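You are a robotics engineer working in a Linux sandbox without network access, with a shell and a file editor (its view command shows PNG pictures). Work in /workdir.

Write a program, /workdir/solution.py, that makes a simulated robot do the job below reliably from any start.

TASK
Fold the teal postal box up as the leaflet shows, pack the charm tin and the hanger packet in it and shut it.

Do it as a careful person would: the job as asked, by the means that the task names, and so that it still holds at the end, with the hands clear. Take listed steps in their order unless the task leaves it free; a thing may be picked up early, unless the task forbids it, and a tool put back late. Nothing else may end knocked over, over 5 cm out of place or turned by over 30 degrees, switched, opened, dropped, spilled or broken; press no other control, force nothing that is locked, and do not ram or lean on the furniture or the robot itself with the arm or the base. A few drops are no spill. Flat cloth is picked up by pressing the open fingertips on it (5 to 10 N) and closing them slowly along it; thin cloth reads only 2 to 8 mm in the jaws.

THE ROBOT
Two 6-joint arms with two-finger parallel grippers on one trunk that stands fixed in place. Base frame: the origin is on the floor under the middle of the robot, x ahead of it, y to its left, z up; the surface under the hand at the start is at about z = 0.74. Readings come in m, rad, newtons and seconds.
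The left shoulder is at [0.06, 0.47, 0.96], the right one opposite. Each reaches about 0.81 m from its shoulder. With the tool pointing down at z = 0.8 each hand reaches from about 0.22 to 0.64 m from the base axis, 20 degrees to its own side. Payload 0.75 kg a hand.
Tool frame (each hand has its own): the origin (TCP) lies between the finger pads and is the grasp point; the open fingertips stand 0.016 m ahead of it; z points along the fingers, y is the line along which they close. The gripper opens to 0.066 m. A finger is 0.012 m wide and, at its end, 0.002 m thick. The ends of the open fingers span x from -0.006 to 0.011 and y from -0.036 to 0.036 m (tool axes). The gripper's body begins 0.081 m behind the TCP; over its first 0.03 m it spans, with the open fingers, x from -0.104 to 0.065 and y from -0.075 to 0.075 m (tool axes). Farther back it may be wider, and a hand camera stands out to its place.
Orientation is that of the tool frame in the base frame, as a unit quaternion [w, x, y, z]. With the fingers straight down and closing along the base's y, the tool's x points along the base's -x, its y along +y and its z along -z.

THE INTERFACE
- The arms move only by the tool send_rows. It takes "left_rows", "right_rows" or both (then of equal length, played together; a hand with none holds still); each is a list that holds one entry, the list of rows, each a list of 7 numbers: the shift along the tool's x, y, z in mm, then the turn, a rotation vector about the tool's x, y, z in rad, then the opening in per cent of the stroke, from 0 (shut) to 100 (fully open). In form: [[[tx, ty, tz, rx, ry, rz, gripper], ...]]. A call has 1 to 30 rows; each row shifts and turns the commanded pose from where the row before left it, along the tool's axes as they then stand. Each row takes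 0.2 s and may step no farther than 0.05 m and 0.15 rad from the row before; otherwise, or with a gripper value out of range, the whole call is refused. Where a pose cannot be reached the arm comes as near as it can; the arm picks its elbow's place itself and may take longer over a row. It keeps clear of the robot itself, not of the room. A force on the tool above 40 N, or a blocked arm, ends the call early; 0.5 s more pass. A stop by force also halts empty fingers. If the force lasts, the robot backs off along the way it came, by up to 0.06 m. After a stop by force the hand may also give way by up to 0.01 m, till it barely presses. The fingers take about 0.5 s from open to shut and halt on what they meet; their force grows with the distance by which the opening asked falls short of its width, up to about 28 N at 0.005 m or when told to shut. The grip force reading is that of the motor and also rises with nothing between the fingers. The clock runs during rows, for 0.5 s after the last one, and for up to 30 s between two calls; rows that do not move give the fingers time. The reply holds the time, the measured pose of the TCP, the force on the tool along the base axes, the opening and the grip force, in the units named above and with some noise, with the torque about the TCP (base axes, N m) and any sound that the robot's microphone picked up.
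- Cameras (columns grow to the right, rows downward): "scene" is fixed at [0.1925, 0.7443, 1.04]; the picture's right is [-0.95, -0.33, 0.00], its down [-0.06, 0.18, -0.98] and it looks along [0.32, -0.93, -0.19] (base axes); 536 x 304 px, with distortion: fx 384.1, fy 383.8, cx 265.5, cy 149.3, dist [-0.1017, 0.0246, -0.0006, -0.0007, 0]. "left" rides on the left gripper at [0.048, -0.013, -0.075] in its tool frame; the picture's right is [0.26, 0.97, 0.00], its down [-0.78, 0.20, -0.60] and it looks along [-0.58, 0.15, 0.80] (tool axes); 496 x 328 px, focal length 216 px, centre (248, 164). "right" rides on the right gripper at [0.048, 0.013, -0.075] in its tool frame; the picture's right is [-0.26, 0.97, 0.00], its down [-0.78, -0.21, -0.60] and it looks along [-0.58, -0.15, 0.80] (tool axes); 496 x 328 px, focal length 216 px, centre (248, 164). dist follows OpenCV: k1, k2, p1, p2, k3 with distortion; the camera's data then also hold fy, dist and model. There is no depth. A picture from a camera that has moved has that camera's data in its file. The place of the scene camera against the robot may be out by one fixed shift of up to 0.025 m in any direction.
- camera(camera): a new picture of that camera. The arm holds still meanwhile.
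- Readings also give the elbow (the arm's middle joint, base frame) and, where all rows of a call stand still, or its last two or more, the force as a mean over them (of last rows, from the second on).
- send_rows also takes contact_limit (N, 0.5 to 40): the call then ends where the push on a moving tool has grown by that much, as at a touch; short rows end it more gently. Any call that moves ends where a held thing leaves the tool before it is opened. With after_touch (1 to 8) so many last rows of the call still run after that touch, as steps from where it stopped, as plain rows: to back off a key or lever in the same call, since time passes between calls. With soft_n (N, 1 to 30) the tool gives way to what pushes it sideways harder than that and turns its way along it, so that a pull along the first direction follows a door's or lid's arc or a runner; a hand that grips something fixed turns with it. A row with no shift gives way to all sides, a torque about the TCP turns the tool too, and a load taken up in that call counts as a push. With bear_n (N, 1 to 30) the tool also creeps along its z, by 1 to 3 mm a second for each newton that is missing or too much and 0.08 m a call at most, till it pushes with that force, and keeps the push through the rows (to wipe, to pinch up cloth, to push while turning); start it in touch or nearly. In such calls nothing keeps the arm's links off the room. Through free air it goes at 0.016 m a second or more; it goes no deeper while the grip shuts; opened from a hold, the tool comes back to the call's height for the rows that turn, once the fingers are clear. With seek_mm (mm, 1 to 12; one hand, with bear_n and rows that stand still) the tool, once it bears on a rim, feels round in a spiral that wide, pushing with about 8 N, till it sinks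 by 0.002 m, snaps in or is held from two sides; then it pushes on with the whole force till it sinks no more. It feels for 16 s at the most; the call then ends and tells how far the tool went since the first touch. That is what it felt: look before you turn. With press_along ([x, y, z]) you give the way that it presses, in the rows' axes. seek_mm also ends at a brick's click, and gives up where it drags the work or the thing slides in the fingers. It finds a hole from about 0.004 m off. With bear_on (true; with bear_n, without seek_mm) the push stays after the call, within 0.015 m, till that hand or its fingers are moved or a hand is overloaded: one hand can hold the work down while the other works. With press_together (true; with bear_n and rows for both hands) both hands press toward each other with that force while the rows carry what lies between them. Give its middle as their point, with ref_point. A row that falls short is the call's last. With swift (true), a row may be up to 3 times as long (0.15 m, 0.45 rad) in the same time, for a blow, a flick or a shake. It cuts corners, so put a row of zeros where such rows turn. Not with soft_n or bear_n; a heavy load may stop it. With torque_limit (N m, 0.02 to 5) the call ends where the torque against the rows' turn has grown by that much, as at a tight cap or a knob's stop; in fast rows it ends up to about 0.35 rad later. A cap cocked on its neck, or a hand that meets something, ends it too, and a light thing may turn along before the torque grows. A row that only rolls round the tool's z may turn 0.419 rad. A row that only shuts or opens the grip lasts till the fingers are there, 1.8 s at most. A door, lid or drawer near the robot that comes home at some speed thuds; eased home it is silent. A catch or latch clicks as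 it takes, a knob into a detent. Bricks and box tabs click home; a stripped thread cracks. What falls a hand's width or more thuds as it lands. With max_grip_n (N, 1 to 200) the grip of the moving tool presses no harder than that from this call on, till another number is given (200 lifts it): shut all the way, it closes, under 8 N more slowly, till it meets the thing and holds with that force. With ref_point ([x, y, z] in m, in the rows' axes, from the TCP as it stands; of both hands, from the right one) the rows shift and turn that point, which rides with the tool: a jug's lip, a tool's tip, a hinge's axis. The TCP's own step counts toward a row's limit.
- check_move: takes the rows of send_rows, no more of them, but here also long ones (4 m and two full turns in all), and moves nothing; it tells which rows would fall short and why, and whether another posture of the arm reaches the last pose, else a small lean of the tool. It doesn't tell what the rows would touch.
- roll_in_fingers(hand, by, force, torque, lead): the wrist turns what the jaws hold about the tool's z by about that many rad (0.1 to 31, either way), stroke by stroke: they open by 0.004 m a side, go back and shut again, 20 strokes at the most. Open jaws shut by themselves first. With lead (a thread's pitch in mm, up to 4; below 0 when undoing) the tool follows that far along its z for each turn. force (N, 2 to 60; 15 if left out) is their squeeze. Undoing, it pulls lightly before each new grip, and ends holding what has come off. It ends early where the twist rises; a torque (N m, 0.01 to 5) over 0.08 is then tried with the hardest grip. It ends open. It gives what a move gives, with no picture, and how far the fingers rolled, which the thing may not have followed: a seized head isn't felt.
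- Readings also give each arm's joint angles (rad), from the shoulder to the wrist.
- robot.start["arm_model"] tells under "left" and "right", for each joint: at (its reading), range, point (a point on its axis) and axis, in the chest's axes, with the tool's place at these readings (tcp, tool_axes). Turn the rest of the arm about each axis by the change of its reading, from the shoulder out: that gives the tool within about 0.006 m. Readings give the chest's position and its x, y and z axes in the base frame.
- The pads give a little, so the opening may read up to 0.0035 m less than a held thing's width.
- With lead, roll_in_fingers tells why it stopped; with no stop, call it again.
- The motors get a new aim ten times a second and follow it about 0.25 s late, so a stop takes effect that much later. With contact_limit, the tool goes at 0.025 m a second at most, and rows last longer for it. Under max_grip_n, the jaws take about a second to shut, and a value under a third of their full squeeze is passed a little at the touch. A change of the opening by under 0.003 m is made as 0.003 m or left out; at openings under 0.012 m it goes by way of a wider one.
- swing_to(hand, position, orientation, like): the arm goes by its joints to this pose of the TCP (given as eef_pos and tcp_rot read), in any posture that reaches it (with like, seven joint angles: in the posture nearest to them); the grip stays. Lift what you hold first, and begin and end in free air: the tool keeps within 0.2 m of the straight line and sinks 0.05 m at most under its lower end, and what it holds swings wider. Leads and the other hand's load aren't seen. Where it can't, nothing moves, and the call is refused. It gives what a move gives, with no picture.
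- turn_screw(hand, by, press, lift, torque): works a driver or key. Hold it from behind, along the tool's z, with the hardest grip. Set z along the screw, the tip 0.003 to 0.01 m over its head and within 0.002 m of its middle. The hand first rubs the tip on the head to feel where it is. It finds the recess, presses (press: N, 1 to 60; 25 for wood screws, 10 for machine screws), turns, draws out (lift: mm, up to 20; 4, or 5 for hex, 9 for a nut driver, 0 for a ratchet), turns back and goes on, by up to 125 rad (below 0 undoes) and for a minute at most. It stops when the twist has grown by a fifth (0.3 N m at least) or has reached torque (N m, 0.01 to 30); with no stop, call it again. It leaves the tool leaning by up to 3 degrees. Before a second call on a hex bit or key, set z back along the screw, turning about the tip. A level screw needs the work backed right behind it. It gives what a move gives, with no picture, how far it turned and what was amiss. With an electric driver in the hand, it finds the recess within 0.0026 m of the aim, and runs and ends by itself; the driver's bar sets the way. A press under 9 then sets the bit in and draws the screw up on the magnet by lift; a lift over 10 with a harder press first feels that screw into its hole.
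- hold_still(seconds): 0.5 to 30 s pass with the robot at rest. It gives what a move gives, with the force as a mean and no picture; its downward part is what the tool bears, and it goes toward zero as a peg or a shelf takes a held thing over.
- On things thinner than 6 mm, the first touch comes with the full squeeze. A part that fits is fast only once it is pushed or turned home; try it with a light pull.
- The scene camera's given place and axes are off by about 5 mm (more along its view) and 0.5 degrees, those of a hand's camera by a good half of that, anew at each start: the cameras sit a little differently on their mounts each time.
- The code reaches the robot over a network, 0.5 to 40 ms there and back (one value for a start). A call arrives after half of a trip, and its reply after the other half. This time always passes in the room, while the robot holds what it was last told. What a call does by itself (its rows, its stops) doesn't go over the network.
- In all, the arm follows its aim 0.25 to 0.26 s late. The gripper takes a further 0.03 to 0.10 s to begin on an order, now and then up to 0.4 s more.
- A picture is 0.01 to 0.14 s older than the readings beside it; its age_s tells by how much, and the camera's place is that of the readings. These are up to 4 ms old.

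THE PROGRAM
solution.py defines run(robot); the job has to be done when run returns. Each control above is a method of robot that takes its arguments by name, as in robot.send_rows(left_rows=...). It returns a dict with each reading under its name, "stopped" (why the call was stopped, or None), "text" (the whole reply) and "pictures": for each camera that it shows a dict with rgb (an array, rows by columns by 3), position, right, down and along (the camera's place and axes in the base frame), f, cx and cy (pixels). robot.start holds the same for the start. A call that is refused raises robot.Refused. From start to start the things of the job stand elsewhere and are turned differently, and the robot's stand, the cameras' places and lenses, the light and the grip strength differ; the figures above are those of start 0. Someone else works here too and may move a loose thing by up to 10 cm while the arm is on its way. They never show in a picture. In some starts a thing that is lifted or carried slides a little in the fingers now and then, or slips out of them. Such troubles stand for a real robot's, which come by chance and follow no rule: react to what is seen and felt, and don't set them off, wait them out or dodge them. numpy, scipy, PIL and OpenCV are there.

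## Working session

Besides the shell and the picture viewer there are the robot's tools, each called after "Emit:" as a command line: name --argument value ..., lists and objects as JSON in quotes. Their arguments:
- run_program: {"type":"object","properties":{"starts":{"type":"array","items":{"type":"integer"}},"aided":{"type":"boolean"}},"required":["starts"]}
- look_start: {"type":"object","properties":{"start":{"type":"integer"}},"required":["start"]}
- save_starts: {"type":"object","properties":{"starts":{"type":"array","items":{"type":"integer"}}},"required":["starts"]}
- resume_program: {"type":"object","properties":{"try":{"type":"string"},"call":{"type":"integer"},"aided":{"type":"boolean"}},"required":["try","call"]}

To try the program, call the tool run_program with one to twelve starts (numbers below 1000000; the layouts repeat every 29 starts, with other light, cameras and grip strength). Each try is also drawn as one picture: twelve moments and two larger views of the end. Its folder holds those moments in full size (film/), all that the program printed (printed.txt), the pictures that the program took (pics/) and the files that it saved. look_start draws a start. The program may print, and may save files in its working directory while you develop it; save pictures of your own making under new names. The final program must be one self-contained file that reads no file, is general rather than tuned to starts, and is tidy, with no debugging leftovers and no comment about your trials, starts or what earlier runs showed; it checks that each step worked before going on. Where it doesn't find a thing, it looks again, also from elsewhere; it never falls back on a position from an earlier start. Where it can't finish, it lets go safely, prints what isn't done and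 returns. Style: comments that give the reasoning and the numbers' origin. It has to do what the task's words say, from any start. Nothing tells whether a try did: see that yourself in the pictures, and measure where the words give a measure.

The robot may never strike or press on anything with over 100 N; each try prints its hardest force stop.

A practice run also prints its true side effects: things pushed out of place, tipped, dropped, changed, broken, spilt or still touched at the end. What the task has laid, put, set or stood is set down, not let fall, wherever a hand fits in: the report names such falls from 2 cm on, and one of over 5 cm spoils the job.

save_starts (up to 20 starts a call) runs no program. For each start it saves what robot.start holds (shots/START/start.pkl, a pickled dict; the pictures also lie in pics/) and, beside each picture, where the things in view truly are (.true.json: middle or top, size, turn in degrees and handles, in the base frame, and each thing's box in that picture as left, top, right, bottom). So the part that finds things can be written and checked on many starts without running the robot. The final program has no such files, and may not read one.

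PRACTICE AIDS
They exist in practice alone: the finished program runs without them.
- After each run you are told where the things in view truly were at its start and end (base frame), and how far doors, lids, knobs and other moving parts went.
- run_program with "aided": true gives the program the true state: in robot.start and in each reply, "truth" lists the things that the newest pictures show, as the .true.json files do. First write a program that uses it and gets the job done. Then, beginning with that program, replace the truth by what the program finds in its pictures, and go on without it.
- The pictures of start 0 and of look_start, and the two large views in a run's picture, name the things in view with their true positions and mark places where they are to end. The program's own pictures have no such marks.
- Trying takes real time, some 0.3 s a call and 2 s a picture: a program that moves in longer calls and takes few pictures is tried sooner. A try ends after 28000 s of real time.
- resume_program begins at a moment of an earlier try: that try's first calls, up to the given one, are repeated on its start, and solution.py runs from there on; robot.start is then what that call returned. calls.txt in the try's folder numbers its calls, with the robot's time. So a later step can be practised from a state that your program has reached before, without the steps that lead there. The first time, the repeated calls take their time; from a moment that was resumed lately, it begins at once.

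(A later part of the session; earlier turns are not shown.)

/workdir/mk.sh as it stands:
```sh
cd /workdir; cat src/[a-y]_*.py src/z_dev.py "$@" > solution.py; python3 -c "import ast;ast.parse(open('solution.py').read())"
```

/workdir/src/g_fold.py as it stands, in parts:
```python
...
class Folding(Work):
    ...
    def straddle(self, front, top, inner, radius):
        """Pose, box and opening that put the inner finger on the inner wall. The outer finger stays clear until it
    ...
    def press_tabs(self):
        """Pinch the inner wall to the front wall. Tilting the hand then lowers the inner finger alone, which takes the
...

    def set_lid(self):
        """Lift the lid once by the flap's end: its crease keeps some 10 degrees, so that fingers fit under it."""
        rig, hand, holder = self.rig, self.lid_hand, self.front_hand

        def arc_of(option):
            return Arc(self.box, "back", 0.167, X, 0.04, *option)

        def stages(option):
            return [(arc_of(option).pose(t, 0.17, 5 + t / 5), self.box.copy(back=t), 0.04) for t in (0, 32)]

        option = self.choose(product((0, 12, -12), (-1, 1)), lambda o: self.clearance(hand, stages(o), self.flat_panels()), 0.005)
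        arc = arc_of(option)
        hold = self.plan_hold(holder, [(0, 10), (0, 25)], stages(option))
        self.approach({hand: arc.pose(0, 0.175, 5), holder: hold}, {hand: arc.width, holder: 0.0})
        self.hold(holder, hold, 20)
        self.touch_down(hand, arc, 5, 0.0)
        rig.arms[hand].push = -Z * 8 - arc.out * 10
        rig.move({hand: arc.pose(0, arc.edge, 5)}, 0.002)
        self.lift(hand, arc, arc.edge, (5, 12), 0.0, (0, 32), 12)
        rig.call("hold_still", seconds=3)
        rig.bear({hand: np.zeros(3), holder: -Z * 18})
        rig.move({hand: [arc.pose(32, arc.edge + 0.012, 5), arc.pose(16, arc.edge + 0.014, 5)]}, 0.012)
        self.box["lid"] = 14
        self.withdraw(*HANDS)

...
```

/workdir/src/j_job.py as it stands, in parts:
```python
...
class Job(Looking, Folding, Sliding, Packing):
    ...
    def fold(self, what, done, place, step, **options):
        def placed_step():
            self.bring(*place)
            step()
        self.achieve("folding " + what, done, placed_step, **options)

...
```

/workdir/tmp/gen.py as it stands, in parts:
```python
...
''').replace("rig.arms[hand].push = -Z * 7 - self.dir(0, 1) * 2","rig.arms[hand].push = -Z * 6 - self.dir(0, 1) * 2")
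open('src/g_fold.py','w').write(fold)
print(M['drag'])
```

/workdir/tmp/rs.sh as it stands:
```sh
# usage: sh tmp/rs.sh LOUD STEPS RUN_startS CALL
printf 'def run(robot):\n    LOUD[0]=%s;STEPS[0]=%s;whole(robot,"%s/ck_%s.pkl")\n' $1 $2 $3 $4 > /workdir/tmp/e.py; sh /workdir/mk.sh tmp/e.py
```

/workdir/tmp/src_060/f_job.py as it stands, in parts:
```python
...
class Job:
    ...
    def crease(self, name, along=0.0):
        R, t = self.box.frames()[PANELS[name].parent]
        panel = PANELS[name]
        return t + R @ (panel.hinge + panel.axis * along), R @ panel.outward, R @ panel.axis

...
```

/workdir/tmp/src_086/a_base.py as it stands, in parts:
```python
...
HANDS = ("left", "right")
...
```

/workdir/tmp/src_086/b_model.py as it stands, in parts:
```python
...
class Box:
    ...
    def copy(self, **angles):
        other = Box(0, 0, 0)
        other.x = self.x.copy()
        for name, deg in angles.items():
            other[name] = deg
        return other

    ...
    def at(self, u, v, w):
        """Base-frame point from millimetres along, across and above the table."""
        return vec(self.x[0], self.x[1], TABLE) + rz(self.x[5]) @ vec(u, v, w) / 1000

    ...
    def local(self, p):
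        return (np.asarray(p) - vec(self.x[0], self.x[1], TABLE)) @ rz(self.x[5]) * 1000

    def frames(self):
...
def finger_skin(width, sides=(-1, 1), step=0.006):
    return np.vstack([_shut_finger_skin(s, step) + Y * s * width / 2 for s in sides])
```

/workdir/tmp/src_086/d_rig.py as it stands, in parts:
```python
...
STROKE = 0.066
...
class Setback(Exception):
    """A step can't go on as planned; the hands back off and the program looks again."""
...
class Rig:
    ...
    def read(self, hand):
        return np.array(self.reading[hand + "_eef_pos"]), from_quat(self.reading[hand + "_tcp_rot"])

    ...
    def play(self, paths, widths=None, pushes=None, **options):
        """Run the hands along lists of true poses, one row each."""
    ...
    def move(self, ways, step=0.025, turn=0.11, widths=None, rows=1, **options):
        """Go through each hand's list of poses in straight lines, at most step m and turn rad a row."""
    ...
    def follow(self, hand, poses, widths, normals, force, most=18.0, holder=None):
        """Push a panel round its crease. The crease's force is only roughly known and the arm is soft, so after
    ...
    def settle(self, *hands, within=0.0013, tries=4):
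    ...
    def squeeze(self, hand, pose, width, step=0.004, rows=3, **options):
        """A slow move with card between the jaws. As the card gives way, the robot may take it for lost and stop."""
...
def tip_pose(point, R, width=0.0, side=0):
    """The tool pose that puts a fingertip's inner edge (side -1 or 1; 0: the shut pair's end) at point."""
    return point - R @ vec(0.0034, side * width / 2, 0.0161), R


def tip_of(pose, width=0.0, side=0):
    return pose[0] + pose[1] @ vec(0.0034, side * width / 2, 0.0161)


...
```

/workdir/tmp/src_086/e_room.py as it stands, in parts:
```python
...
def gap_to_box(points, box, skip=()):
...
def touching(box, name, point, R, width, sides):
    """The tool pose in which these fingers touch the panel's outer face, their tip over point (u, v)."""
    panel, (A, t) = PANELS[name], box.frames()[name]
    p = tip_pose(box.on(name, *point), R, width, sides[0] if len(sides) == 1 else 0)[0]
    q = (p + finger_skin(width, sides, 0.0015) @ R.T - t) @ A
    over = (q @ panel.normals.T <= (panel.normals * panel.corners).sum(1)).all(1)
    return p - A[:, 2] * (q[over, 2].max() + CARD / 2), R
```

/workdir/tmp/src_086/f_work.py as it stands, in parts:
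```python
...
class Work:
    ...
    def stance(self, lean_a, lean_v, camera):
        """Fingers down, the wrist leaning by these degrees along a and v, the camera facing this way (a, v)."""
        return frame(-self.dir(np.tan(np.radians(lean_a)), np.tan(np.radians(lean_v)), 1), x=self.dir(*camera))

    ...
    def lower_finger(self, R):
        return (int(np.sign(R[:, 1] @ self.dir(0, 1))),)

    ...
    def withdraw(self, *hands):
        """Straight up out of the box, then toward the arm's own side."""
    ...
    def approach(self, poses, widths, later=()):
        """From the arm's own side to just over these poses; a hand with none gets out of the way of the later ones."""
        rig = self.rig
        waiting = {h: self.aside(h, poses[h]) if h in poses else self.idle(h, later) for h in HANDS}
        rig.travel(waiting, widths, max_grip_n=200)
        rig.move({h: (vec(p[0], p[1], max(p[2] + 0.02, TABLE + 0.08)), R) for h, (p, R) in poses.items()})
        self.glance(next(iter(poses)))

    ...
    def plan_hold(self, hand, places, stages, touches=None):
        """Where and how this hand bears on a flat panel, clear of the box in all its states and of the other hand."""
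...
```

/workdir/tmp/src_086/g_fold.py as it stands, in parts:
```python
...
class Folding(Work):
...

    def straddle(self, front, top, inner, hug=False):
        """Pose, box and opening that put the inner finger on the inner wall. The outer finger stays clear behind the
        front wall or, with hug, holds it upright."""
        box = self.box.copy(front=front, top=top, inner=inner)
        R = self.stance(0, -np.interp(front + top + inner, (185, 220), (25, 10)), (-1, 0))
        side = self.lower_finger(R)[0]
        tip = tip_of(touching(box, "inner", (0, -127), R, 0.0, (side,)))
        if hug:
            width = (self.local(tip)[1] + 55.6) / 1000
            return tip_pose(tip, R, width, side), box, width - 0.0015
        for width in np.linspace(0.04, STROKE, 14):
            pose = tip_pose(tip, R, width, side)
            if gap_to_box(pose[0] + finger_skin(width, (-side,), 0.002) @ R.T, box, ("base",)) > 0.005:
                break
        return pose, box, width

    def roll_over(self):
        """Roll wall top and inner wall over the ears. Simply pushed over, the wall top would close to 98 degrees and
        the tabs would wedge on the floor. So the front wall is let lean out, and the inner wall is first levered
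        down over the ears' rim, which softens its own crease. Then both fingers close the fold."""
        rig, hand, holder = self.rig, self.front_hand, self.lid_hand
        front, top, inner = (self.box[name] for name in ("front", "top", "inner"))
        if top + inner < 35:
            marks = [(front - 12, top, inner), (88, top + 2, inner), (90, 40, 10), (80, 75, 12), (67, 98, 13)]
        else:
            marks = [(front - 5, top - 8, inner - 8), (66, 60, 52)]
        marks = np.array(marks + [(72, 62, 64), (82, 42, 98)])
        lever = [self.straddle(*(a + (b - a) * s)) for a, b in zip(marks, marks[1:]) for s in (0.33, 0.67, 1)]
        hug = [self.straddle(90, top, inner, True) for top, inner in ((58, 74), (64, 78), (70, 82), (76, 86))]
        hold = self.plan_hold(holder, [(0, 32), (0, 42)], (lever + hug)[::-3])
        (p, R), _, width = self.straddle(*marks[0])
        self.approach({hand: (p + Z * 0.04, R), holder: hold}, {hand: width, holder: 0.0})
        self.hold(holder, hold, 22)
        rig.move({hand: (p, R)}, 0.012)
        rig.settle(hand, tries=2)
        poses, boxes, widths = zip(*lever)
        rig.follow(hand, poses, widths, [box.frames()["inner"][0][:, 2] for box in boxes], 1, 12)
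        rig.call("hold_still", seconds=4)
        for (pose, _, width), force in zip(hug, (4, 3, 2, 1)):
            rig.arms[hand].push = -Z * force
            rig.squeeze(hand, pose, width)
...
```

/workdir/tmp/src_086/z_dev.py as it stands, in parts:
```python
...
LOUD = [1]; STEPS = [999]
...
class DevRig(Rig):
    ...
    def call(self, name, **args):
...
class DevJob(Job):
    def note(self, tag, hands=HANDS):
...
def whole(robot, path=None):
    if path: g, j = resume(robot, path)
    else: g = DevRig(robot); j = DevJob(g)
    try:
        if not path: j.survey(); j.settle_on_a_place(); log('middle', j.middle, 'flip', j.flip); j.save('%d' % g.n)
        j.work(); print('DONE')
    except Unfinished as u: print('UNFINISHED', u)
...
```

```bash
cd /workdir; awk '/def straddle/,/def press_tabs/' tmp/src_083/g_fold.py; ls runs | grep 085; sed -n 1,45p runs/085_start0/log.txt | cut -c1-170
```

```text
    def straddle(self, front, top, inner):
        """Pose, box and opening that put the inner finger on the inner wall and the outer one clear behind the front wall."""
        box = self.box.copy(front=front, top=top, inner=inner)
        R = self.stance(0, -np.interp(front + top + inner, (200, 250), (25, 10)), (-1, 0))
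        side = self.lower_finger(R)[0]
        tip = tip_of(touching(box, "inner", (0, -130), R, 0.0, (side,)))
        for width in np.linspace(np.interp(tip[2] - TABLE, (0.012, 0.04), (0.016, 0.04)), STROKE, 26):
            pose = tip_pose(tip, R, width, side)
            if gap_to_box(pose[0] + finger_skin(width, (-side,), 0.002) @ R.T, box, ("base",)) > 0.005:
                break
        return pose, box, width

    def roll_over(self):
        """Roll wall top and inner wall over the ears. At the first go the wall top closes to 98 degrees, and the tabs
        wedge on the floor. Eased off and pushed again, the softened inner crease gives sooner and the tabs slide."""
        rig, hand, holder = self.rig, self.front_hand, self.lid_hand
        front, top, inner = (self.box[name] for name in ("front", "top", "inner"))

        def path(*marks):
            marks = np.array(marks, float)
            return [self.straddle(*(a + (b - a) * s)) for a, b in zip(marks, marks[1:]) for s in (0.33, 0.67, 1)]

        def push(stages, force, most):
            poses, boxes, widths = zip(*stages)
            rig.follow(hand, poses, widths, [box.frames()["inner"][0][:, 2] * [1, 1, 0.5] for box in boxes], force, most)

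        eased, wedged, upright = (75, 75, 43), (88, 96, 62), (88, 78, 92)
        if top < 25:
            marks = (front - 12, top, inner), (88, top + 2, inner), (90, 40, 10), (89, 80, 12), (88, 97, 25), wedged
        else:
            marks = (front - 5, top - 8, inner - 8), (front + 6, top + 5, inner + 3), eased
        first, again = path(*marks), path(eased, (83, 82, 52), (88, 89, 68), upright)
        hold = self.plan_hold(holder, [(0, 32), (0, 42)], (first + again)[::-3])
        (p, R), _, width = self.straddle(*marks[0])
        self.approach({hand: (p + Z * 0.04, R), holder: hold}, {hand: width, holder: 0.0})
        self.hold(holder, hold, 22)
        rig.move({hand: (p, R)}, 0.012)
        rig.settle(hand, tries=2)
        push(first, 1, 8)
        for go in range(3):
            if go or top < 25:
                rig.call("hold_still", seconds=4)
                rig.arms[hand].push = np.zeros(3)
                poses, _, widths = zip(*path(wedged, (83, 82, 52), eased))
                rig.play({hand: list(poses)}, {hand: widths})
                self.note("eased", [hand])
            push(again, 1, 14)
            self.note("driven", [hand])
            if rig.error(hand) @ self.dir(0, 1) < 0.003:
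                break
        self.press_tabs()

    def press_tabs(self):
085_start22sed: can't read runs/085_start0/log.txt: No such file or directory
```

```bash
cd /workdir; cp src/g_fold.py tmp/g_fold_090.py; cp tmp/src_086/g_fold.py src/g_fold.py; cp tmp/src_086/j_job.py src/j_job.py; cat > tmp/p.py <<'EOF'
s=open('src/g_fold.py').read()
a=s.index('    def straddle(self'); b=s.index('    def press_tabs(self):')
new='''    def straddle(self, front, top, inner, hug=False):
        """Pose, box and opening that put the inner finger on the inner wall. The outer finger stays clear behind the
        front wall or, with hug, holds it upright."""
        box = self.box.copy(front=front, top=top, inner=inner)
        R = self.stance(0, -np.interp(front + top + inner, (200, 245), (25, 10)), (-1, 0))
        side = self.lower_finger(R)[0]
        tip = tip_of(touching(box, "inner", (0, -129), R, 0.0, (side,)))
        if hug:
            width = (self.local(tip)[1] + 55.6) / 1000
            return tip_pose(tip, R, width, side), box, width - 0.001
        for width in np.linspace(0.042, STROKE, 13):
            pose = tip_pose(tip, R, width, side)
            if gap_to_box(pose[0] + finger_skin(width, (-side,), 0.002) @ R.T, box, ("base",)) > 0.005:
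                break
        return pose, box, width

    def roll_over(self):
        """Roll wall top and inner wall over the ears. Simply pushed over, the wall top closes to 98 degrees and the
        tabs wedge on the floor. So the front wall is let lean out again, and the inner wall is levered down over the
        ears' rim, which bends its own crease. Then both fingers close the fold."""
        rig, hand, holder = self.rig, self.front_hand, self.lid_hand
        front, top, inner = (self.box[name] for name in ("front", "top", "inner"))

        def path(*marks, hug=False):
            return [self.straddle(*angles, hug) for a, b in zip(marks, marks[1:]) for angles in np.linspace(a, b, 4)[1:]]

        def push(stages, force, most):
            poses, boxes, widths = zip(*stages)
            rig.follow(hand, poses, widths, [box.frames()["inner"][0][:, 2] for box in boxes], force, most)

        start, bent, eased, levered = (front - 10, top - 4, inner - 4), (88, 97, 52), (67, 68, 44), (83, 46, 94)
        first = path(start, (88, top, inner), (90, 40, 10), (89, 80, 12), (88, 97, 25), bent) if top + inner < 35 else []
        lever, hug = path(eased, (72, 62, 64), levered), path((88, 52, 92), (90, 74, 88), hug=True)
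        hold = self.plan_hold(holder, [(0, 32), (0, 42)], (first + lever + hug)[::-3])
        (p, R), _, width = self.straddle(*start)
        self.approach({hand: (p + Z * 0.04, R), holder: hold}, {hand: width, holder: 0.0})
        self.hold(holder, hold, 22)
        rig.move({hand: (p, R)}, 0.012)
        rig.settle(hand, tries=2)
        if first:
            push(first, 1, 9)
            rig.call("hold_still", seconds=4)
            rig.arms[hand].push = np.zeros(3)
        poses, _, widths = zip(*(path(bent, (83, 82, 45), eased) if first else path(start, eased)))
        rig.play({hand: list(poses)}, {hand: widths})
        self.note("eased", [hand])
        push(lever, 3, 16)
        rig.call("hold_still", seconds=4)
        push(hug, 3, 5)
        self.press_tabs()

'''
s=s[:a]+new+s[b:]
open('src/g_fold.py','w').write(s)
EOF
python3 tmp/p.py; sh tmp/rs.sh 3 1 084_start16 348
```

```text
(no output)
```

Emit:
resume_program --try "084_start16" --call 348 --aided true

```text
start 16: the program ran to its end; ended at 690 s after 77 calls; force stops 1, the hardest at 40 N; side effects: none; picture: runs/091_start16/film.png
truly, at the start (base frame, m): teal postal box middle [0.429, -0.033, 0.741], turned -19.0 degrees; charm tin middle [0.423, 0.239, 0.748], turned 85.0 degrees; teal postal box inside top [0.429, -0.032, 0.743], turned -19.0 degrees; hanger packet middle [0.356, -0.368, 0.748], turned 169.0 degrees; teal postal box left back ear middle [0.362, 0.067, 0.741], turned to 0.0 degrees (shut 90.0, open 0.0); teal postal box left lid wing middle [0.395, 0.131, 0.741], turned to 0.0 degrees (shut 90.0, open 0.0); teal postal box left side middle [0.338, -0.002, 0.741], turned to 0.0 degrees (shut 90.0, open 0.0); teal postal box back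 wall middle [0.453, 0.037, 0.741], turned to -0.0 degrees (shut 90.0, open 0.0); teal postal box lid middle [0.475, 0.101, 0.741], turned to -0.0 degrees (shut 90.0, open 0.0); teal postal box lid flap middle [0.496, 0.162, 0.741], turned to 0.0 degrees (shut 90.0, open 0.0); teal postal box left front ear middle [0.314, -0.073, 0.741], turned to -0.0 degrees (shut 90.0, open 0.0); teal postal box inner wall middle [0.39, -0.146, 0.741], turned to 0.0 degrees (shut 90.0, open 0.0); teal postal box wall top middle [0.397, -0.125, 0.741], turned to -0.0 degrees (shut 90.0, open 0.0); teal postal box front wall middle [0.405, -0.103, 0.741], turned to -0.0 degrees (shut 90.0, open 0.0); teal postal box right lid wing middle [0.557, 0.076, 0.741], turned to 0.0 degrees (shut 90.0, open 0.0); teal postal box right back ear middle [0.543, 0.005, 0.741], turned to 0.0 degrees (shut 90.0, open 0.0)
truly, at the end (base frame, m): teal postal box middle [0.352, 0.016, 0.742], turned 0.0 degrees; charm tin middle [0.513, 0.243, 0.748], turned 85.0 degrees; teal postal box inside top [0.352, 0.017, 0.743], turned 0.0 degrees; hanger packet middle [0.356, -0.368, 0.748], turned 169.0 degrees; teal postal box inner wall middle [0.352, -0.044, 0.79], turned to 36.2 degrees (shut 90.0, open 0.0); teal postal box wall top middle [0.352, -0.061, 0.776], turned to 57.3 degrees (shut 90.0, open 0.0); teal postal box left front ear middle [0.301, -0.035, 0.76], turned to 92.3 degrees (shut 90.0, open 0.0); teal postal box left side middle [0.276, 0.015, 0.761], turned to 92.3 degrees (shut 90.0, open 0.0); teal postal box front wall middle [0.352, -0.051, 0.757], turned to 52.4 degrees (shut 90.0, open 0.0); teal postal box lid flap middle [0.35, 0.219, 0.768], turned to 0.9 degrees (shut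 90.0, open 0.0); teal postal box left back ear middle [0.298, 0.066, 0.76], turned to 89.7 degrees (shut 90.0, open 0.0); teal postal box right front ear middle [0.404, -0.035, 0.76], turned to 88.3 degrees (shut 90.0, open 0.0); teal postal box left lid wing middle [0.265, 0.158, 0.753], turned to 0.1 degrees (shut 90.0, open 0.0); teal postal box lid middle [0.351, 0.157, 0.753], turned to 13.3 degrees (shut 90.0, open 0.0); teal postal box right side middle [0.428, 0.016, 0.761], turned to 92.3 degrees (shut 90.0, open 0.0); teal postal box right back ear middle [0.405, 0.067, 0.76], turned to 88.4 degrees (shut 90.0, open 0.0)
truly, parts that move: teal postal box left back ear turns from 90 (shut) to 0 (open) degrees: 0 at the start, 0 to 89.8 on the way, 89.7 at the end; teal postal box left lid wing turns from 90 (shut) to 0 (open) degrees: 0 at the start, 0 to 0.1 on the way, 0.1 at the end; teal postal box left side turns from 90 (shut) to 0 (open) degrees: 0 at the start, 0 to 92.4 on the way, 92.3 at the end; teal postal box back wall turns from 90 (shut) to 0 (open) degrees: -0 at the start, -0 to 0.1 on the way, 0 at the end; teal postal box lid turns from 90 (shut) to 0 (open) degrees: -0 at the start, -0 to 13.3 on the way, 13.3 at the end; teal postal box lid flap turns from 90 (shut) to 0 (open) degrees: 0 at the start, 0 to 0.9 on the way, 0.9 at the end; teal postal box left front ear turns from 90 (shut) to 0 (open) degrees: -0 at the start, -0 to 105.7 on the way, 92.3 at the end; teal postal box inner wall turns from 90 (shut) to 0 (open) degrees: 0 at the start, 0 to 56.5 on the way, 36.2 at the end
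folding the inner wall: stopped in row 4 (right hand): the force on the tool passed its limit at 40 N (the readings are from after the stop); the commanded pose is now the measured one
UNFINISHED dev limit
```

```bash
cd /workdir; cat runs/091_start16/log.txt | cut -c1-170
```

```text
== folding the inner wall #348
  chose ((0, 32), 35, 0, 180) 0.005
     k0 #360 e[-0.6  0.5  0.8] push[0. 1. 1.] w41/42 (0.353 0.013 0) front=53 
     k1 #362 e[-0.1  0.5  1.6] push[0. 1. 0.] w41/42 front=70 
     k2 #364 e[ 0.5 -2.6  1. ] push[ 0.  0. -0.] w41/42 front=84 top=3 
     k3 #366 e[ 0.3 -1.1  1.8] push[ 0.  1. -0.] w41/42 front=91 top=6 inner=4 fearR=90 
     k4 #368 e[ 0.3 -1.4  2.5] push[ 0.  2. -1.] w41/42 top=14 inner=12 
     k5 #371 e[0.3 0.1 2.3] push[ 0.  5. -6.] w42/42 top=31 inner=13 
     k6 #373 e[-0.8 -0.7  0.8] push[ 0.  4. -8.] w42/42 top=48 
     k7 #375 e[-1.3 -1.2 -0.5] push[ 0.  2. -9.] w46/46 top=66 
     k8 #377 e[-1.5 -5.3 -3.5] push[-0. -0. -9.] w46/46 front=84 top=94 inner=11 
     k9 #379 e[-1.2 -5.  -0.8] push[-0. -1. -7.] w46/46 inner=15 sideR=90 
     k10 #381 e[-1.2 -4.5  0.4] push[-0. -2. -6.] w46/46 top=92 inner=27 
     k11 #383 e[-1.3 -3.7 -0. ] push[-0. -3. -5.] w42/42 front=87 top=98 inner=33 
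     k12 #385 e[-0.9 -1.9  1.8] push[-0. -3. -4.] w42/42 inner=37 
     k13 #387 e[-1.1 -1.4  2.1] push[-0. -4. -4.] w42/42 inner=46 
     k14 #389 e[-1.  -1.3  2.5] push[-0. -4. -3.] w42/42 inner=55 
eased  #392 F [ -1.9 -56.9  35.7] e[-1.9 -2.2  0.8] F[ 4  7 -6] front=66 top=74 inner=37 fearR=88 
     k0 #394 e[-2.  -4.2  0.7] push[-0. -0. -3.] w42/42 front=63 top=80 
     k1 #396 e[-1.8 -4.5  3.1] push[-0. -1. -3.] w42/42 fearR=90 
     k2 #400 e[-1.6 -3.6  5. ] push[-0. -2. -7.] w42/42 front=66 top=76 inner=44 fearR=100 fearL=101 
     k3 #404 e[-1.1 -2.1  7.1] push[ -0.  -6. -11.] w42/42 front=70 sideR=92 fearR=105 sideL=92 fearL=106 
     k4 #408 e[-0.8 -3.  10.2] push[ -0.  -9. -13.] w43/42 
     k5 #412 e[-0.7 -1.9 13.1] push[ -0. -11. -12.] w43/42 
  #414 ['stopped in row 4 (right hand): the force on the tool passed its limit at 40 N (the readings are from after the stop); the commanded pose is now the me']
!! folding the inner wall: stopped in row 4 (right hand): the force on the tool passed its limit at 40 N (the readings are from after the stop); the commanded pose is now
  second look (0.3583 0.0139 360.2) front=51 top=87 lid=13 sideR=96 fearR=88 bearR=90 sideL=93 fearL=89 bearL=89 0.89
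  inspect #425 (0.352 0.016 0) front=52 top=57 inner=36 fearR=88 fearL=92  | m0.84 [ 6.5 -1.9] 0.2 top~87 inner~1
== folding the inner wall #425
!! UNFINISHED dev limit
```

```bash
cd /workdir; cat > tmp/p.py <<'EOF'
s=open('src/g_fold.py').read()
def rep(a,b):
    global s
    assert a in s, a
    s=s.replace(a,b)
a=s.index('        start, bent, eased, levered ='); b=s.index('    def press_tabs(self):')
new='''        start, landed, halfway, levered = (front - 10, top - 4, inner - 4), (75, 97, 12), (78, 72, 52), (84, 42, 99)
        if top + inner < 35:
            over = path(start, (88, top, inner), (90, 35, 12), (85, 70, 12), landed) + path(landed, halfway)
        else:
            over = path(start, (72, 64, 44), halfway)
        lever, hug = path(halfway, (81, 56, 78), levered), path((90, 58, 74), (90, 78, 88), hug=True)
        hold = self.plan_hold(holder, [(0, 32), (0, 42)], (over + lever + hug)[::-3])
        (p, R), _, width = self.straddle(*start)
        self.approach({hand: (p + Z * 0.04, R), holder: hold}, {hand: width, holder: 0.0})
        self.hold(holder, hold, 22)
        rig.move({hand: (p, R)}, 0.012)
        rig.settle(hand, tries=2)
        push(over + lever, 1, 18)
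        rig.call("hold_still", seconds=4)
        push(hug, 3, 5)
        self.press_tabs()

'''
s=s[:a]+new+s[b:]
rep('(0, -129), R, 0.0','(0, -129 if hug else -131), R, 0.0')
open('src/g_fold.py','w').write(s)
EOF
python3 tmp/p.py; sh tmp/rs.sh 3 1 084_start16 348
```

```text
(no output)
```

Emit:
resume_program --try "084_start16" --call 348 --aided true

```text
start 16: the program ran to its end; ended at 691 s after 91 calls; force stops 0; side effects: none; picture: runs/092_start16/film.png
truly, at the start (base frame, m): teal postal box middle [0.429, -0.033, 0.741], turned -19.0 degrees; charm tin middle [0.423, 0.239, 0.748], turned 85.0 degrees; teal postal box inside top [0.429, -0.032, 0.743], turned -19.0 degrees; hanger packet middle [0.356, -0.368, 0.748], turned 169.0 degrees; teal postal box left back ear middle [0.362, 0.067, 0.741], turned to 0.0 degrees (shut 90.0, open 0.0); teal postal box left lid wing middle [0.395, 0.131, 0.741], turned to 0.0 degrees (shut 90.0, open 0.0); teal postal box left side middle [0.338, -0.002, 0.741], turned to 0.0 degrees (shut 90.0, open 0.0); teal postal box back wall middle [0.453, 0.037, 0.741], turned to -0.0 degrees (shut 90.0, open 0.0); teal postal box lid middle [0.475, 0.101, 0.741], turned to -0.0 degrees (shut 90.0, open 0.0); teal postal box lid flap middle [0.496, 0.162, 0.741], turned to 0.0 degrees (shut 90.0, open 0.0); teal postal box left front ear middle [0.314, -0.073, 0.741], turned to -0.0 degrees (shut 90.0, open 0.0); teal postal box inner wall middle [0.39, -0.146, 0.741], turned to 0.0 degrees (shut 90.0, open 0.0); teal postal box wall top middle [0.397, -0.125, 0.741], turned to -0.0 degrees (shut 90.0, open 0.0); teal postal box front wall middle [0.405, -0.103, 0.741], turned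 to -0.0 degrees (shut 90.0, open 0.0); teal postal box right lid wing middle [0.557, 0.076, 0.741], turned to 0.0 degrees (shut 90.0, open 0.0); teal postal box right back ear middle [0.543, 0.005, 0.741], turned to 0.0 degrees (shut 90.0, open 0.0)
truly, at the end (base frame, m): teal postal box middle [0.351, 0.006, 0.742], turned -1.0 degrees; charm tin middle [0.513, 0.243, 0.748], turned 85.0 degrees; teal postal box inside top [0.351, 0.008, 0.743], turned -1.0 degrees; hanger packet middle [0.356, -0.368, 0.748], turned 169.0 degrees; teal postal box wall top middle [0.35, -0.045, 0.781], turned to 78.8 degrees (shut 90.0, open 0.0); teal postal box lid flap middle [0.353, 0.209, 0.768], turned to 0.9 degrees (shut 90.0, open 0.0); teal postal box inner wall middle [0.35, -0.041, 0.763], turned to 99.9 degrees (shut 90.0, open 0.0); teal postal box front wall middle [0.35, -0.048, 0.761], turned to 89.4 degrees (shut 90.0, open 0.0); teal postal box right side middle [0.427, 0.005, 0.761], turned to 91.5 degrees (shut 90.0, open 0.0); teal postal box left lid wing middle [0.266, 0.15, 0.753], turned to 0.1 degrees (shut 90.0, open 0.0); teal postal box lid middle [0.352, 0.147, 0.753], turned to 13.4 degrees (shut 90.0, open 0.0); teal postal box right back ear middle [0.405, 0.057, 0.76], turned to 88.4 degrees (shut 90.0, open 0.0); teal postal box left side middle [0.275, 0.007, 0.761], turned to 91.9 degrees (shut 90.0, open 0.0); teal postal box left back ear middle [0.298, 0.057, 0.76], turned to 89.7 degrees (shut 90.0, open 0.0); teal postal box back wall middle [0.352, 0.08, 0.742], turned to -0.0 degrees (shut 90.0, open 0.0); teal postal box right lid wing middle [0.438, 0.148, 0.753], turned to 0.1 degrees (shut 90.0, open 0.0)
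truly, parts that move: teal postal box left back ear turns from 90 (shut) to 0 (open) degrees: 0 at the start, 0 to 89.8 on the way, 89.7 at the end; teal postal box left lid wing turns from 90 (shut) to 0 (open) degrees: 0 at the start, 0 to 0.1 on the way, 0.1 at the end; teal postal box left side turns from 90 (shut) to 0 (open) degrees: 0 at the start, 0 to 92 on the way, 91.9 at the end; teal postal box back wall turns from 90 (shut) to 0 (open) degrees: -0 at the start, -0 to 0.4 on the way, -0 at the end; teal postal box lid turns from 90 (shut) to 0 (open) degrees: -0 at the start, -0 to 13.4 on the way, 13.4 at the end; teal postal box lid flap turns from 90 (shut) to 0 (open) degrees: 0 at the start, 0 to 0.9 on the way, 0.9 at the end; teal postal box left front ear turns from 90 (shut) to 0 (open) degrees: -0 at the start, -0 to 93.8 on the way, 89.5 at the end; teal postal box inner wall turns from 90 (shut) to 0 (open) degrees: 0 at the start, 0 to 109.3 on the way, 99.9 at the end
UNFINISHED dev limit
```

```bash
cd /workdir; cat runs/092_start16/log.txt | cut -c1-150
```

```text
== folding the inner wall #348
  chose ((0, 32), 35, 0, 180) 0.005
     k0 #360 e[-0.5  0.3  0. ] push[0. 1. 1.] w41/42 (0.353 0.013 0) 
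     k1 #362 e[-0.2 -0.1  1.4] push[0. 1. 0.] w41/42 front=69 
     k2 #364 e[ 0.1 -2.6  1. ] push[ 0.  1. -0.] w41/42 front=84 top=3 
     k3 #366 e[ 0.1 -0.8  1.8] push[ 0.  2. -1.] w41/42 front=91 top=5 inner=4 fearR=90 
     k4 #368 e[ 0.6 -1.3  2.4] push[ 0.  2. -1.] w41/42 top=13 inner=10 
     k5 #370 e[ 0.5 -0.5  2.8] push[ 0.  3. -3.] w41/42 top=27 inner=13 
     k6 #372 e[-0.6 -0.   1.6] push[ 0.  4. -6.] w42/42 top=39 
     k7 #374 e[-1.8 -1.1  1.1] push[ 0.  3. -7.] w45/44 top=49 
     k8 #376 e[-2.   0.4 -0.2] push[ 0.  2. -9.] w45/46 top=64 
     k9 #378 e[-2.4 -4.4 -2.8] push[ 0.  1. -9.] w45/46 front=79 top=88 inner=11 fearR=89 
     k10 #380 e[-2.5 -4.8 -2.1] push[-0.  0. -8.] w45/46 front=76 top=96 sideR=90 
     k11 #382 e[-2.4 -3.6  1.5] push[-0. -0. -6.] w45/44 
     k12 #384 e[-2.3 -3.7  2.5] push[-0. -1. -7.] w45/44 top=94 inner=15 fearL=91 
     k13 #386 e[-2.2 -2.3  2.6] push[-0. -2. -8.] w43/42 front=79 top=87 inner=28 fearR=93 fearL=93 
     k14 #388 e[-2.  -1.2  3.2] push[-0. -3. -8.] w43/42 top=85 inner=32 sideL=91 
     k15 #390 e[-2.  -1.9  0.5] push[-0. -4. -9.] w44/42 front=82 top=77 inner=52 sideR=92 
     k16 #392 e[-2.2 -2.4 -0.9] push[-0. -5. -8.] w44/42 front=84 top=72 inner=65 fearR=90 fearL=91 
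     k17 #394 e[-2.2 -2.6 -0.7] push[-0. -5. -7.] w44/42 inner=70 fearL=89 
     k18 #396 e[-2.4 -2.8 -0.9] push[-0. -5. -6.] w44/42 front=85 inner=74 
     k19 #398 e[-2.3 -2.9 -1.3] push[-0. -5. -5.] w44/42 inner=78 
     k20 #400 e[-2.4 -2.3 -0.8] push[-0. -5. -5.] w43/42 
     k0 #403 e[-1.5 -3.2  1.7] push[-0. -2. -2.] w25/25 (0.351 0.012 0) front=86 top=77 inner=72 
     k1 #405 e[-1.4 -0.8  4. ] push[-0. -2. -1.] w20/20 inner=77 
     k2 #407 e[-1.1 -0.1  5.1] push[-0. -3. -1.] w14/15 front=88 top=80 inner=86 
tabs0 -9 w14.0#409 F [ -1.4 -47.7  18.3] e[-1.4  3.2  5.3] F[ 2  2 -7] top=78 inner=89 
tabs0 -5 w13.3#412 F [  0.8 -51.5  17.6] e[ 0.8 -0.6  4.6] F[  3   5 -11] (0.354 0.009 0) top=77 inner=92 
tabs0 0 w13.7#414 F [  0.9 -51.5  16.9] e[ 0.9 -0.6  3.9] F[  2   4 -16] 
tabs0 4 w14.0#416 F [  0.9 -51.   16.7] e[ 0.9 -0.1  3.7] F[  2   3 -15] front=91 top=73 inner=96 
tabs0 8 w15.1#418 F [  0.8 -51.3  16.3] e[ 0.8 -0.4  3.3] F[  2   3 -15] 
tabs0 11 w15.8#420 F [  0.7 -51.7  15.9] e[ 0.7 -0.8  2.9] F[  2   3 -14] fearR=93 fearL=93 
tabs0 -5 w8.6#422 F [ -1.4 -55.9  14.3] e[-1.4 -5.   1.3] F[  5   9 -11] (0.352 0.007 0) top=71 inner=109 fearR=90 fearL=90 tilt5
tabs0 0 w8.6#424 F [ -1.6 -55.6  13.5] e[-1.6 -4.7  0.5] F[  5   7 -22] top=76 inner=104 
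  #425 ['heard: click, click']
tabs2 4 w9.0#426 F [ -1.5 -56.   13. ] e[-1.5 -5.1 -0. ] F[  4   7 -21] top=79 inner=101 
tabs2 8 w9.7#428 F [ -1.6 -56.5  12.7] e[-1.6 -5.6 -0.3] F[  5   8 -21] 
tabs2 11 w11.2#430 F [ -1.7 -57.1  12.4] e[-1.7 -6.2 -0.6] F[  5   8 -21] 
tabs2 0 w30.2#433 F [ -1.4 -56.6  12.2] e[-1.4 -5.7 -0.8] F[ 4  7 -5] inner=100 
  hanger packet #439 0.61 [ 360.  -325.5] 0 err [ 4.  42.5] 169 z0.748
  inspect #439  | m0.89 [ 6.8 -0.5] 0.4 
== folding a wing #439
!! UNFINISHED dev limit
```

```bash
cd /workdir; cat > tmp/p.py <<'EOF'
s=open('src/g_fold.py').read()
def rep(a,b):
    global s
    assert a in s, a
    s=s.replace(a,b)
a=s.index('    def press_tabs(self):'); b=s.index('    def set_lid(self):')
new='''    def press_tabs(self):
        """Pinch the inner wall to the front wall and rock the hand. Rocked outward, the inner finger rises and lifts the
        dragging tabs off the floor; rocked inward, it takes the wall down with it till they click into their slots."""
        rig, hand = self.rig, self.front_hand
        tip, rig.clicks = self.at(0, -50.9, 15), 0

        def pinch(lean, force, grip, width=0.0):
            rig.arms[hand].push = -Z * force
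            rig.squeeze(hand, tip_pose(tip, self.stance(0, lean, (-1, 0))), width, max_grip_n=grip)

        pinch(-9, 0, 16)
        self.withdraw(self.lid_hand)
        for grip, force in ((16, 16), (16, 16), (22, 16), (22, 22), (28, 22), (28, 22)):
            pinch(-6, 0, grip)
            closed = rig.width(hand) < 0.0115
            self.note("pinch w%.1f" % (rig.width(hand) * 1e3), [hand])
            if rig.width(hand) > 0.022:
                raise Setback("the inner wall doesn't come up to the front wall")
            for lean in (0, 4, 8, 11) if closed else (8,):
                pinch(lean, force * closed, grip)
            self.note("tabs%d" % rig.clicks, [hand])
            if rig.clicks >= 2:
                break
        pinch(0, 0, 200, 0.03 if rig.clicks else STROKE)
        self.box["front"], self.box["top"], self.box["inner"] = (89, 80, 99) if rig.clicks else (53, 55, 58)
        self.withdraw(*HANDS)

'''
s=s[:a]+new+s[b:]
rep('''        rig.call("hold_still", seconds=4)
        push(hug, 3, 5)
''','''        rig.call("hold_still", seconds=4)
        self.note("levered", [hand])
        push(hug, 3, 5)
''')
open('src/g_fold.py','w').write(s)
EOF
python3 tmp/p.py; cat > tmp/e.py <<'EOF'
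def run(robot):
    LOUD[0]=2;STEPS[0]=1
    s=os.getcwd().split('start')[-1]
    whole(robot,{'22':"084_start22/ck_417.pkl",'16':"084_start16/ck_348.pkl",'7':"084_start7/ck_375.pkl",'0':"084_start0/ck_396.pkl"}[s])
EOF
sh mk.sh tmp/e.py
```

```text
(no output)
```

Emit:
resume_program --try "084_start22" --call 417 --aided true

```text
start 22: the program ran to its end; ended at 761 s after 74 calls; force stops 0; side effects: none; picture: runs/093_start22/film.png
truly, at the start (base frame, m): teal postal box middle [0.414, -0.064, 0.741], turned -114.0 degrees; charm tin middle [0.417, 0.157, 0.748], turned 85.0 degrees; teal postal box inside top [0.415, -0.065, 0.743], turned -114.0 degrees; hanger packet middle [0.432, -0.276, 0.748], turned 74.0 degrees; teal postal box right back ear middle [0.441, -0.181, 0.741], turned to 0.0 degrees (shut 90.0, open 0.0); teal postal box right lid wing middle [0.51, -0.202, 0.741], turned to 0.0 degrees (shut 90.0, open 0.0); teal postal box right side middle [0.374, -0.152, 0.741], turned to 0.0 degrees (shut 90.0, open 0.0); teal postal box left front ear middle [0.385, 0.054, 0.741], turned to -0.0 degrees (shut 90.0, open 0.0); teal postal box back wall middle [0.481, -0.094, 0.741], turned to -0.0 degrees (shut 90.0, open 0.0); teal postal box lid middle [0.543, -0.123, 0.741], turned to -0.0 degrees (shut 90.0, open 0.0); teal postal box right front ear middle [0.306, -0.12, 0.741], turned to -0.0 degrees (shut 90.0, open 0.0); teal postal box inner wall middle [0.305, -0.015, 0.741], turned to 0.0 degrees (shut 90.0, open 0.0); teal postal box wall top middle [0.326, -0.024, 0.741], turned to -0.0 degrees (shut 90.0, open 0.0); teal postal box front wall middle [0.347, -0.033, 0.741], turned to -0.0 degrees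 (shut 90.0, open 0.0); teal postal box left side middle [0.454, 0.024, 0.741], turned to 0.0 degrees (shut 90.0, open 0.0); teal postal box lid flap middle [0.602, -0.149, 0.741], turned to 0.0 degrees (shut 90.0, open 0.0)
truly, at the end (base frame, m): teal postal box middle [0.364, -0.005, 0.741], turned -178.0 degrees; charm tin middle [0.421, 0.221, 0.748], turned 86.0 degrees; teal postal box inside top [0.365, -0.007, 0.743], turned -178.0 degrees; hanger packet middle [0.381, -0.369, 0.748], turned 59.0 degrees; teal postal box wall top middle [0.362, 0.046, 0.781], turned to 79.9 degrees (shut 90.0, open 0.0); teal postal box lid flap middle [0.372, -0.209, 0.765], turned to 0.8 degrees (shut 90.0, open 0.0); teal postal box inner wall middle [0.363, 0.042, 0.762], turned to 98.9 degrees (shut 90.0, open 0.0); teal postal box front wall middle [0.362, 0.049, 0.761], turned to 89.3 degrees (shut 90.0, open 0.0); teal postal box right side middle [0.288, -0.008, 0.761], turned to 90.1 degrees (shut 90.0, open 0.0); teal postal box lid middle [0.37, -0.146, 0.752], turned to 11.9 degrees (shut 90.0, open 0.0); teal postal box right back ear middle [0.312, -0.058, 0.761], turned to 88.8 degrees (shut 90.0, open 0.0); teal postal box left lid wing middle [0.456, -0.145, 0.752], turned to 0.1 degrees (shut 90.0, open 0.0); teal postal box left side middle [0.441, -0.002, 0.761], turned to 90.1 degrees (shut 90.0, open 0.0); teal postal box left back ear middle [0.421, -0.054, 0.761], turned to 88.7 degrees (shut 90.0, open 0.0); teal postal box right lid wing middle [0.284, -0.152, 0.752], turned to 0.0 degrees (shut 90.0, open 0.0); teal postal box back wall middle [0.367, -0.079, 0.742], turned to 0.1 degrees (shut 90.0, open 0.0)
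truly, parts that move: teal postal box right back ear turns from 90 (shut) to 0 (open) degrees: 0 at the start, 0 to 88.8 on the way, 88.8 at the end; teal postal box right lid wing turns from 90 (shut) to 0 (open) degrees: 0 at the start, 0 to 0.1 on the way, 0 at the end; teal postal box right side turns from 90 (shut) to 0 (open) degrees: 0 at the start, 0 to 90.1 on the way, 90.1 at the end; teal postal box left front ear turns from 90 (shut) to 0 (open) degrees: -0 at the start, -0 to 90.4 on the way, 89.5 at the end; teal postal box back wall turns from 90 (shut) to 0 (open) degrees: -0 at the start, -0.1 to 0.5 on the way, 0.1 at the end; teal postal box lid turns from 90 (shut) to 0 (open) degrees: -0 at the start, -0 to 13.2 on the way, 11.9 at the end; teal postal box right front ear turns from 90 (shut) to 0 (open) degrees: -0 at the start, -0 to 90.5 on the way, 89.5 at the end; teal postal box inner wall turns from 90 (shut) to 0 (open) degrees: 0 at the start, 0 to 110.1 on the way, 98.9 at the end
UNFINISHED dev limit
```

Emit:
resume_program --try "084_start7" --call 375 --aided true

```text
start 7: the program ran to its end; ended at 719 s after 69 calls; force stops 0; side effects: none; picture: runs/094_start7/film.png
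truly, at the start (base frame, m): teal postal box middle [0.367, -0.003, 0.741], turned -138.0 degrees; charm tin middle [0.548, 0.265, 0.748], turned 93.0 degrees; teal postal box inside top [0.368, -0.004, 0.743], turned -138.0 degrees; hanger packet middle [0.375, -0.245, 0.748], turned 167.0 degrees; teal postal box right lid wing middle [0.4, -0.168, 0.741], turned to 0.0 degrees (shut 90.0, open 0.0); teal postal box lid flap middle [0.505, -0.156, 0.741], turned to 0.0 degrees (shut 90.0, open 0.0); teal postal box right back ear middle [0.345, -0.121, 0.741], turned to 0.0 degrees (shut 90.0, open 0.0); teal postal box lid middle [0.462, -0.108, 0.741], turned to -0.0 degrees (shut 90.0, open 0.0); teal postal box back wall middle [0.416, -0.058, 0.741], turned to -0.0 degrees (shut 90.0, open 0.0); teal postal box right side middle [0.296, -0.067, 0.741], turned to 0.0 degrees (shut 90.0, open 0.0); teal postal box left lid wing middle [0.528, -0.052, 0.741], turned to 0.0 degrees (shut 90.0, open 0.0); teal postal box left back ear middle [0.487, 0.007, 0.741], turned to 0.0 degrees (shut 90.0, open 0.0); teal postal box right front ear middle [0.246, -0.012, 0.741], turned to -0.0 degrees (shut 90.0, open 0.0); box leaflet middle [0.732, -0.099, 0.873], turned -85.0 degrees; teal postal box left side middle [0.438, 0.062, 0.741], turned to 0.0 degrees (shut 90.0, open 0.0); glass cabochon middle [0.4, -0.5, 0.758], turned -90.0 degrees
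truly, at the end (base frame, m): teal postal box middle [0.364, -0.008, 0.742], turned -180.0 degrees; charm tin middle [0.548, 0.265, 0.748], turned 93.0 degrees; teal postal box inside top [0.364, -0.01, 0.743], turned -180.0 degrees; hanger packet middle [0.527, -0.245, 0.748], turned 179.0 degrees; teal postal box wall top middle [0.364, 0.043, 0.781], turned to 79.0 degrees (shut 90.0, open 0.0); teal postal box lid flap middle [0.365, -0.212, 0.765], turned to 0.9 degrees (shut 90.0, open 0.0); teal postal box inner wall middle [0.364, 0.039, 0.763], turned to 99.7 degrees (shut 90.0, open 0.0); teal postal box front wall middle [0.364, 0.046, 0.761], turned to 89.3 degrees (shut 90.0, open 0.0); teal postal box right side middle [0.288, -0.009, 0.761], turned to 90.3 degrees (shut 90.0, open 0.0); teal postal box lid middle [0.365, -0.149, 0.752], turned to 11.9 degrees (shut 90.0, open 0.0); teal postal box right back ear middle [0.31, -0.06, 0.761], turned to 88.2 degrees (shut 90.0, open 0.0); teal postal box left lid wing middle [0.451, -0.151, 0.752], turned to 0.1 degrees (shut 90.0, open 0.0); teal postal box left side middle [0.44, -0.008, 0.761], turned to 90.2 degrees (shut 90.0, open 0.0); teal postal box left back ear middle [0.418, -0.059, 0.761], turned to 87.6 degrees (shut 90.0, open 0.0); teal postal box right lid wing middle [0.279, -0.152, 0.752], turned to 0.0 degrees (shut 90.0, open 0.0); teal postal box back wall middle [0.364, -0.082, 0.742], turned to -0.0 degrees (shut 90.0, open 0.0)
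truly, parts that move: teal postal box right lid wing turns from 90 (shut) to 0 (open) degrees: 0 at the start, 0 to 0.1 on the way, 0 at the end; teal postal box lid flap turns from 90 (shut) to 0 (open) degrees: 0 at the start, 0 to 3.8 on the way, 0.9 at the end; teal postal box right back ear turns from 90 (shut) to 0 (open) degrees: 0 at the start, -75.1 to 153.4 on the way, 88.2 at the end; teal postal box lid turns from 90 (shut) to 0 (open) degrees: -0 at the start, -0 to 34.2 on the way, 11.9 at the end; teal postal box back wall turns from 90 (shut) to 0 (open) degrees: -0 at the start, -1.9 to 7.4 on the way, -0 at the end; teal postal box right side turns from 90 (shut) to 0 (open) degrees: 0 at the start, 0 to 159.4 on the way, 90.3 at the end; teal postal box left lid wing turns from 90 (shut) to 0 (open) degrees: 0 at the start, 0 to 0.1 on the way, 0.1 at the end; teal postal box left back ear turns from 90 (shut) to 0 (open) degrees: 0 at the start, -73.2 to 149.6 on the way, 87.6 at the end
UNFINISHED dev limit
```

Emit:
resume_program --try "084_start0" --call 396 --aided true

```text
start 0: the program ran to its end; ended at 748 s after 69 calls; force stops 0; side effects: none; picture: runs/095_start0/film.png
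truly, at the start (base frame, m): teal postal box middle [0.457, -0.03, 0.741], turned 107.0 degrees; charm tin middle [0.567, 0.22, 0.748], turned -77.0 degrees; teal postal box inside top [0.455, -0.03, 0.743], turned 107.0 degrees; hanger packet middle [0.418, -0.231, 0.748], turned -94.0 degrees; teal postal box right back ear middle [0.359, 0.041, 0.741], turned to 0.0 degrees (shut 90.0, open 0.0); teal postal box right lid wing middle [0.294, 0.011, 0.741], turned to 0.0 degrees (shut 90.0, open 0.0); teal postal box right side middle [0.429, 0.062, 0.741], turned to 0.0 degrees (shut 90.0, open 0.0); teal postal box left lid wing middle [0.343, -0.154, 0.741], turned to 0.0 degrees (shut 90.0, open 0.0); teal postal box lid middle [0.321, -0.071, 0.741], turned to -0.0 degrees (shut 90.0, open 0.0); teal postal box lid flap middle [0.259, -0.089, 0.741], turned to 0.0 degrees (shut 90.0, open 0.0); teal postal box left back ear middle [0.415, -0.143, 0.741], turned to 0.0 degrees (shut 90.0, open 0.0); teal postal box right front ear middle [0.501, 0.084, 0.741], turned to -0.0 degrees (shut 90.0, open 0.0); teal postal box back wall middle [0.386, -0.051, 0.741], turned to -0.0 degrees (shut 90.0, open 0.0); teal postal box left side middle [0.485, -0.122, 0.741], turned to 0.0 degrees (shut 90.0, open 0.0); teal postal box front wall middle [0.528, -0.009, 0.741], turned to -0.0 degrees (shut 90.0, open 0.0); teal postal box wall top middle [0.55, -0.002, 0.741], turned to -0.0 degrees (shut 90.0, open 0.0)
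truly, at the end (base frame, m): teal postal box middle [0.362, -0.008, 0.742], turned -177.0 degrees; charm tin middle [0.567, 0.22, 0.748], turned -77.0 degrees; teal postal box inside top [0.362, -0.01, 0.743], turned -177.0 degrees; hanger packet middle [0.548, -0.244, 0.748], turned -89.0 degrees; teal postal box wall top middle [0.359, 0.043, 0.781], turned to 79.9 degrees (shut 90.0, open 0.0); teal postal box lid flap middle [0.373, -0.212, 0.766], turned to 0.9 degrees (shut 90.0, open 0.0); teal postal box inner wall middle [0.359, 0.039, 0.762], turned to 98.9 degrees (shut 90.0, open 0.0); teal postal box front wall middle [0.359, 0.046, 0.761], turned to 89.3 degrees (shut 90.0, open 0.0); teal postal box right side middle [0.286, -0.013, 0.761], turned to 90.1 degrees (shut 90.0, open 0.0); teal postal box lid middle [0.37, -0.149, 0.752], turned to 12.6 degrees (shut 90.0, open 0.0); teal postal box left lid wing middle [0.456, -0.147, 0.753], turned to 0.1 degrees (shut 90.0, open 0.0); teal postal box right back ear middle [0.311, -0.064, 0.761], turned to 86.0 degrees (shut 90.0, open 0.0); teal postal box left side middle [0.438, -0.004, 0.761], turned to 90.1 degrees (shut 90.0, open 0.0); teal postal box left back ear middle [0.419, -0.057, 0.761], turned to 88.0 degrees (shut 90.0, open 0.0); teal postal box right lid wing middle [0.284, -0.156, 0.753], turned to 0.1 degrees (shut 90.0, open 0.0); teal postal box back wall middle [0.366, -0.082, 0.742], turned to -0.0 degrees (shut 90.0, open 0.0)
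truly, parts that move: teal postal box right back ear turns from 90 (shut) to 0 (open) degrees: 0 at the start, -74.3 to 152.6 on the way, 86 at the end; teal postal box right lid wing turns from 90 (shut) to 0 (open) degrees: 0 at the start, 0 to 0.1 on the way, 0.1 at the end; teal postal box right side turns from 90 (shut) to 0 (open) degrees: 0 at the start, 0 to 159.1 on the way, 90.1 at the end; teal postal box left lid wing turns from 90 (shut) to 0 (open) degrees: 0 at the start, -0.1 to 0.1 on the way, 0.1 at the end; teal postal box lid turns from 90 (shut) to 0 (open) degrees: -0 at the start, -0 to 35.1 on the way, 12.6 at the end; teal postal box lid flap turns from 90 (shut) to 0 (open) degrees: 0 at the start, 0 to 3.9 on the way, 0.9 at the end; teal postal box left back ear turns from 90 (shut) to 0 (open) degrees: 0 at the start, -73 to 151.5 on the way, 88 at the end; teal postal box right front ear turns from 90 (shut) to 0 (open) degrees: -0 at the start, -74.3 to 153.1 on the way, 89.5 at the end
UNFINISHED dev limit
```

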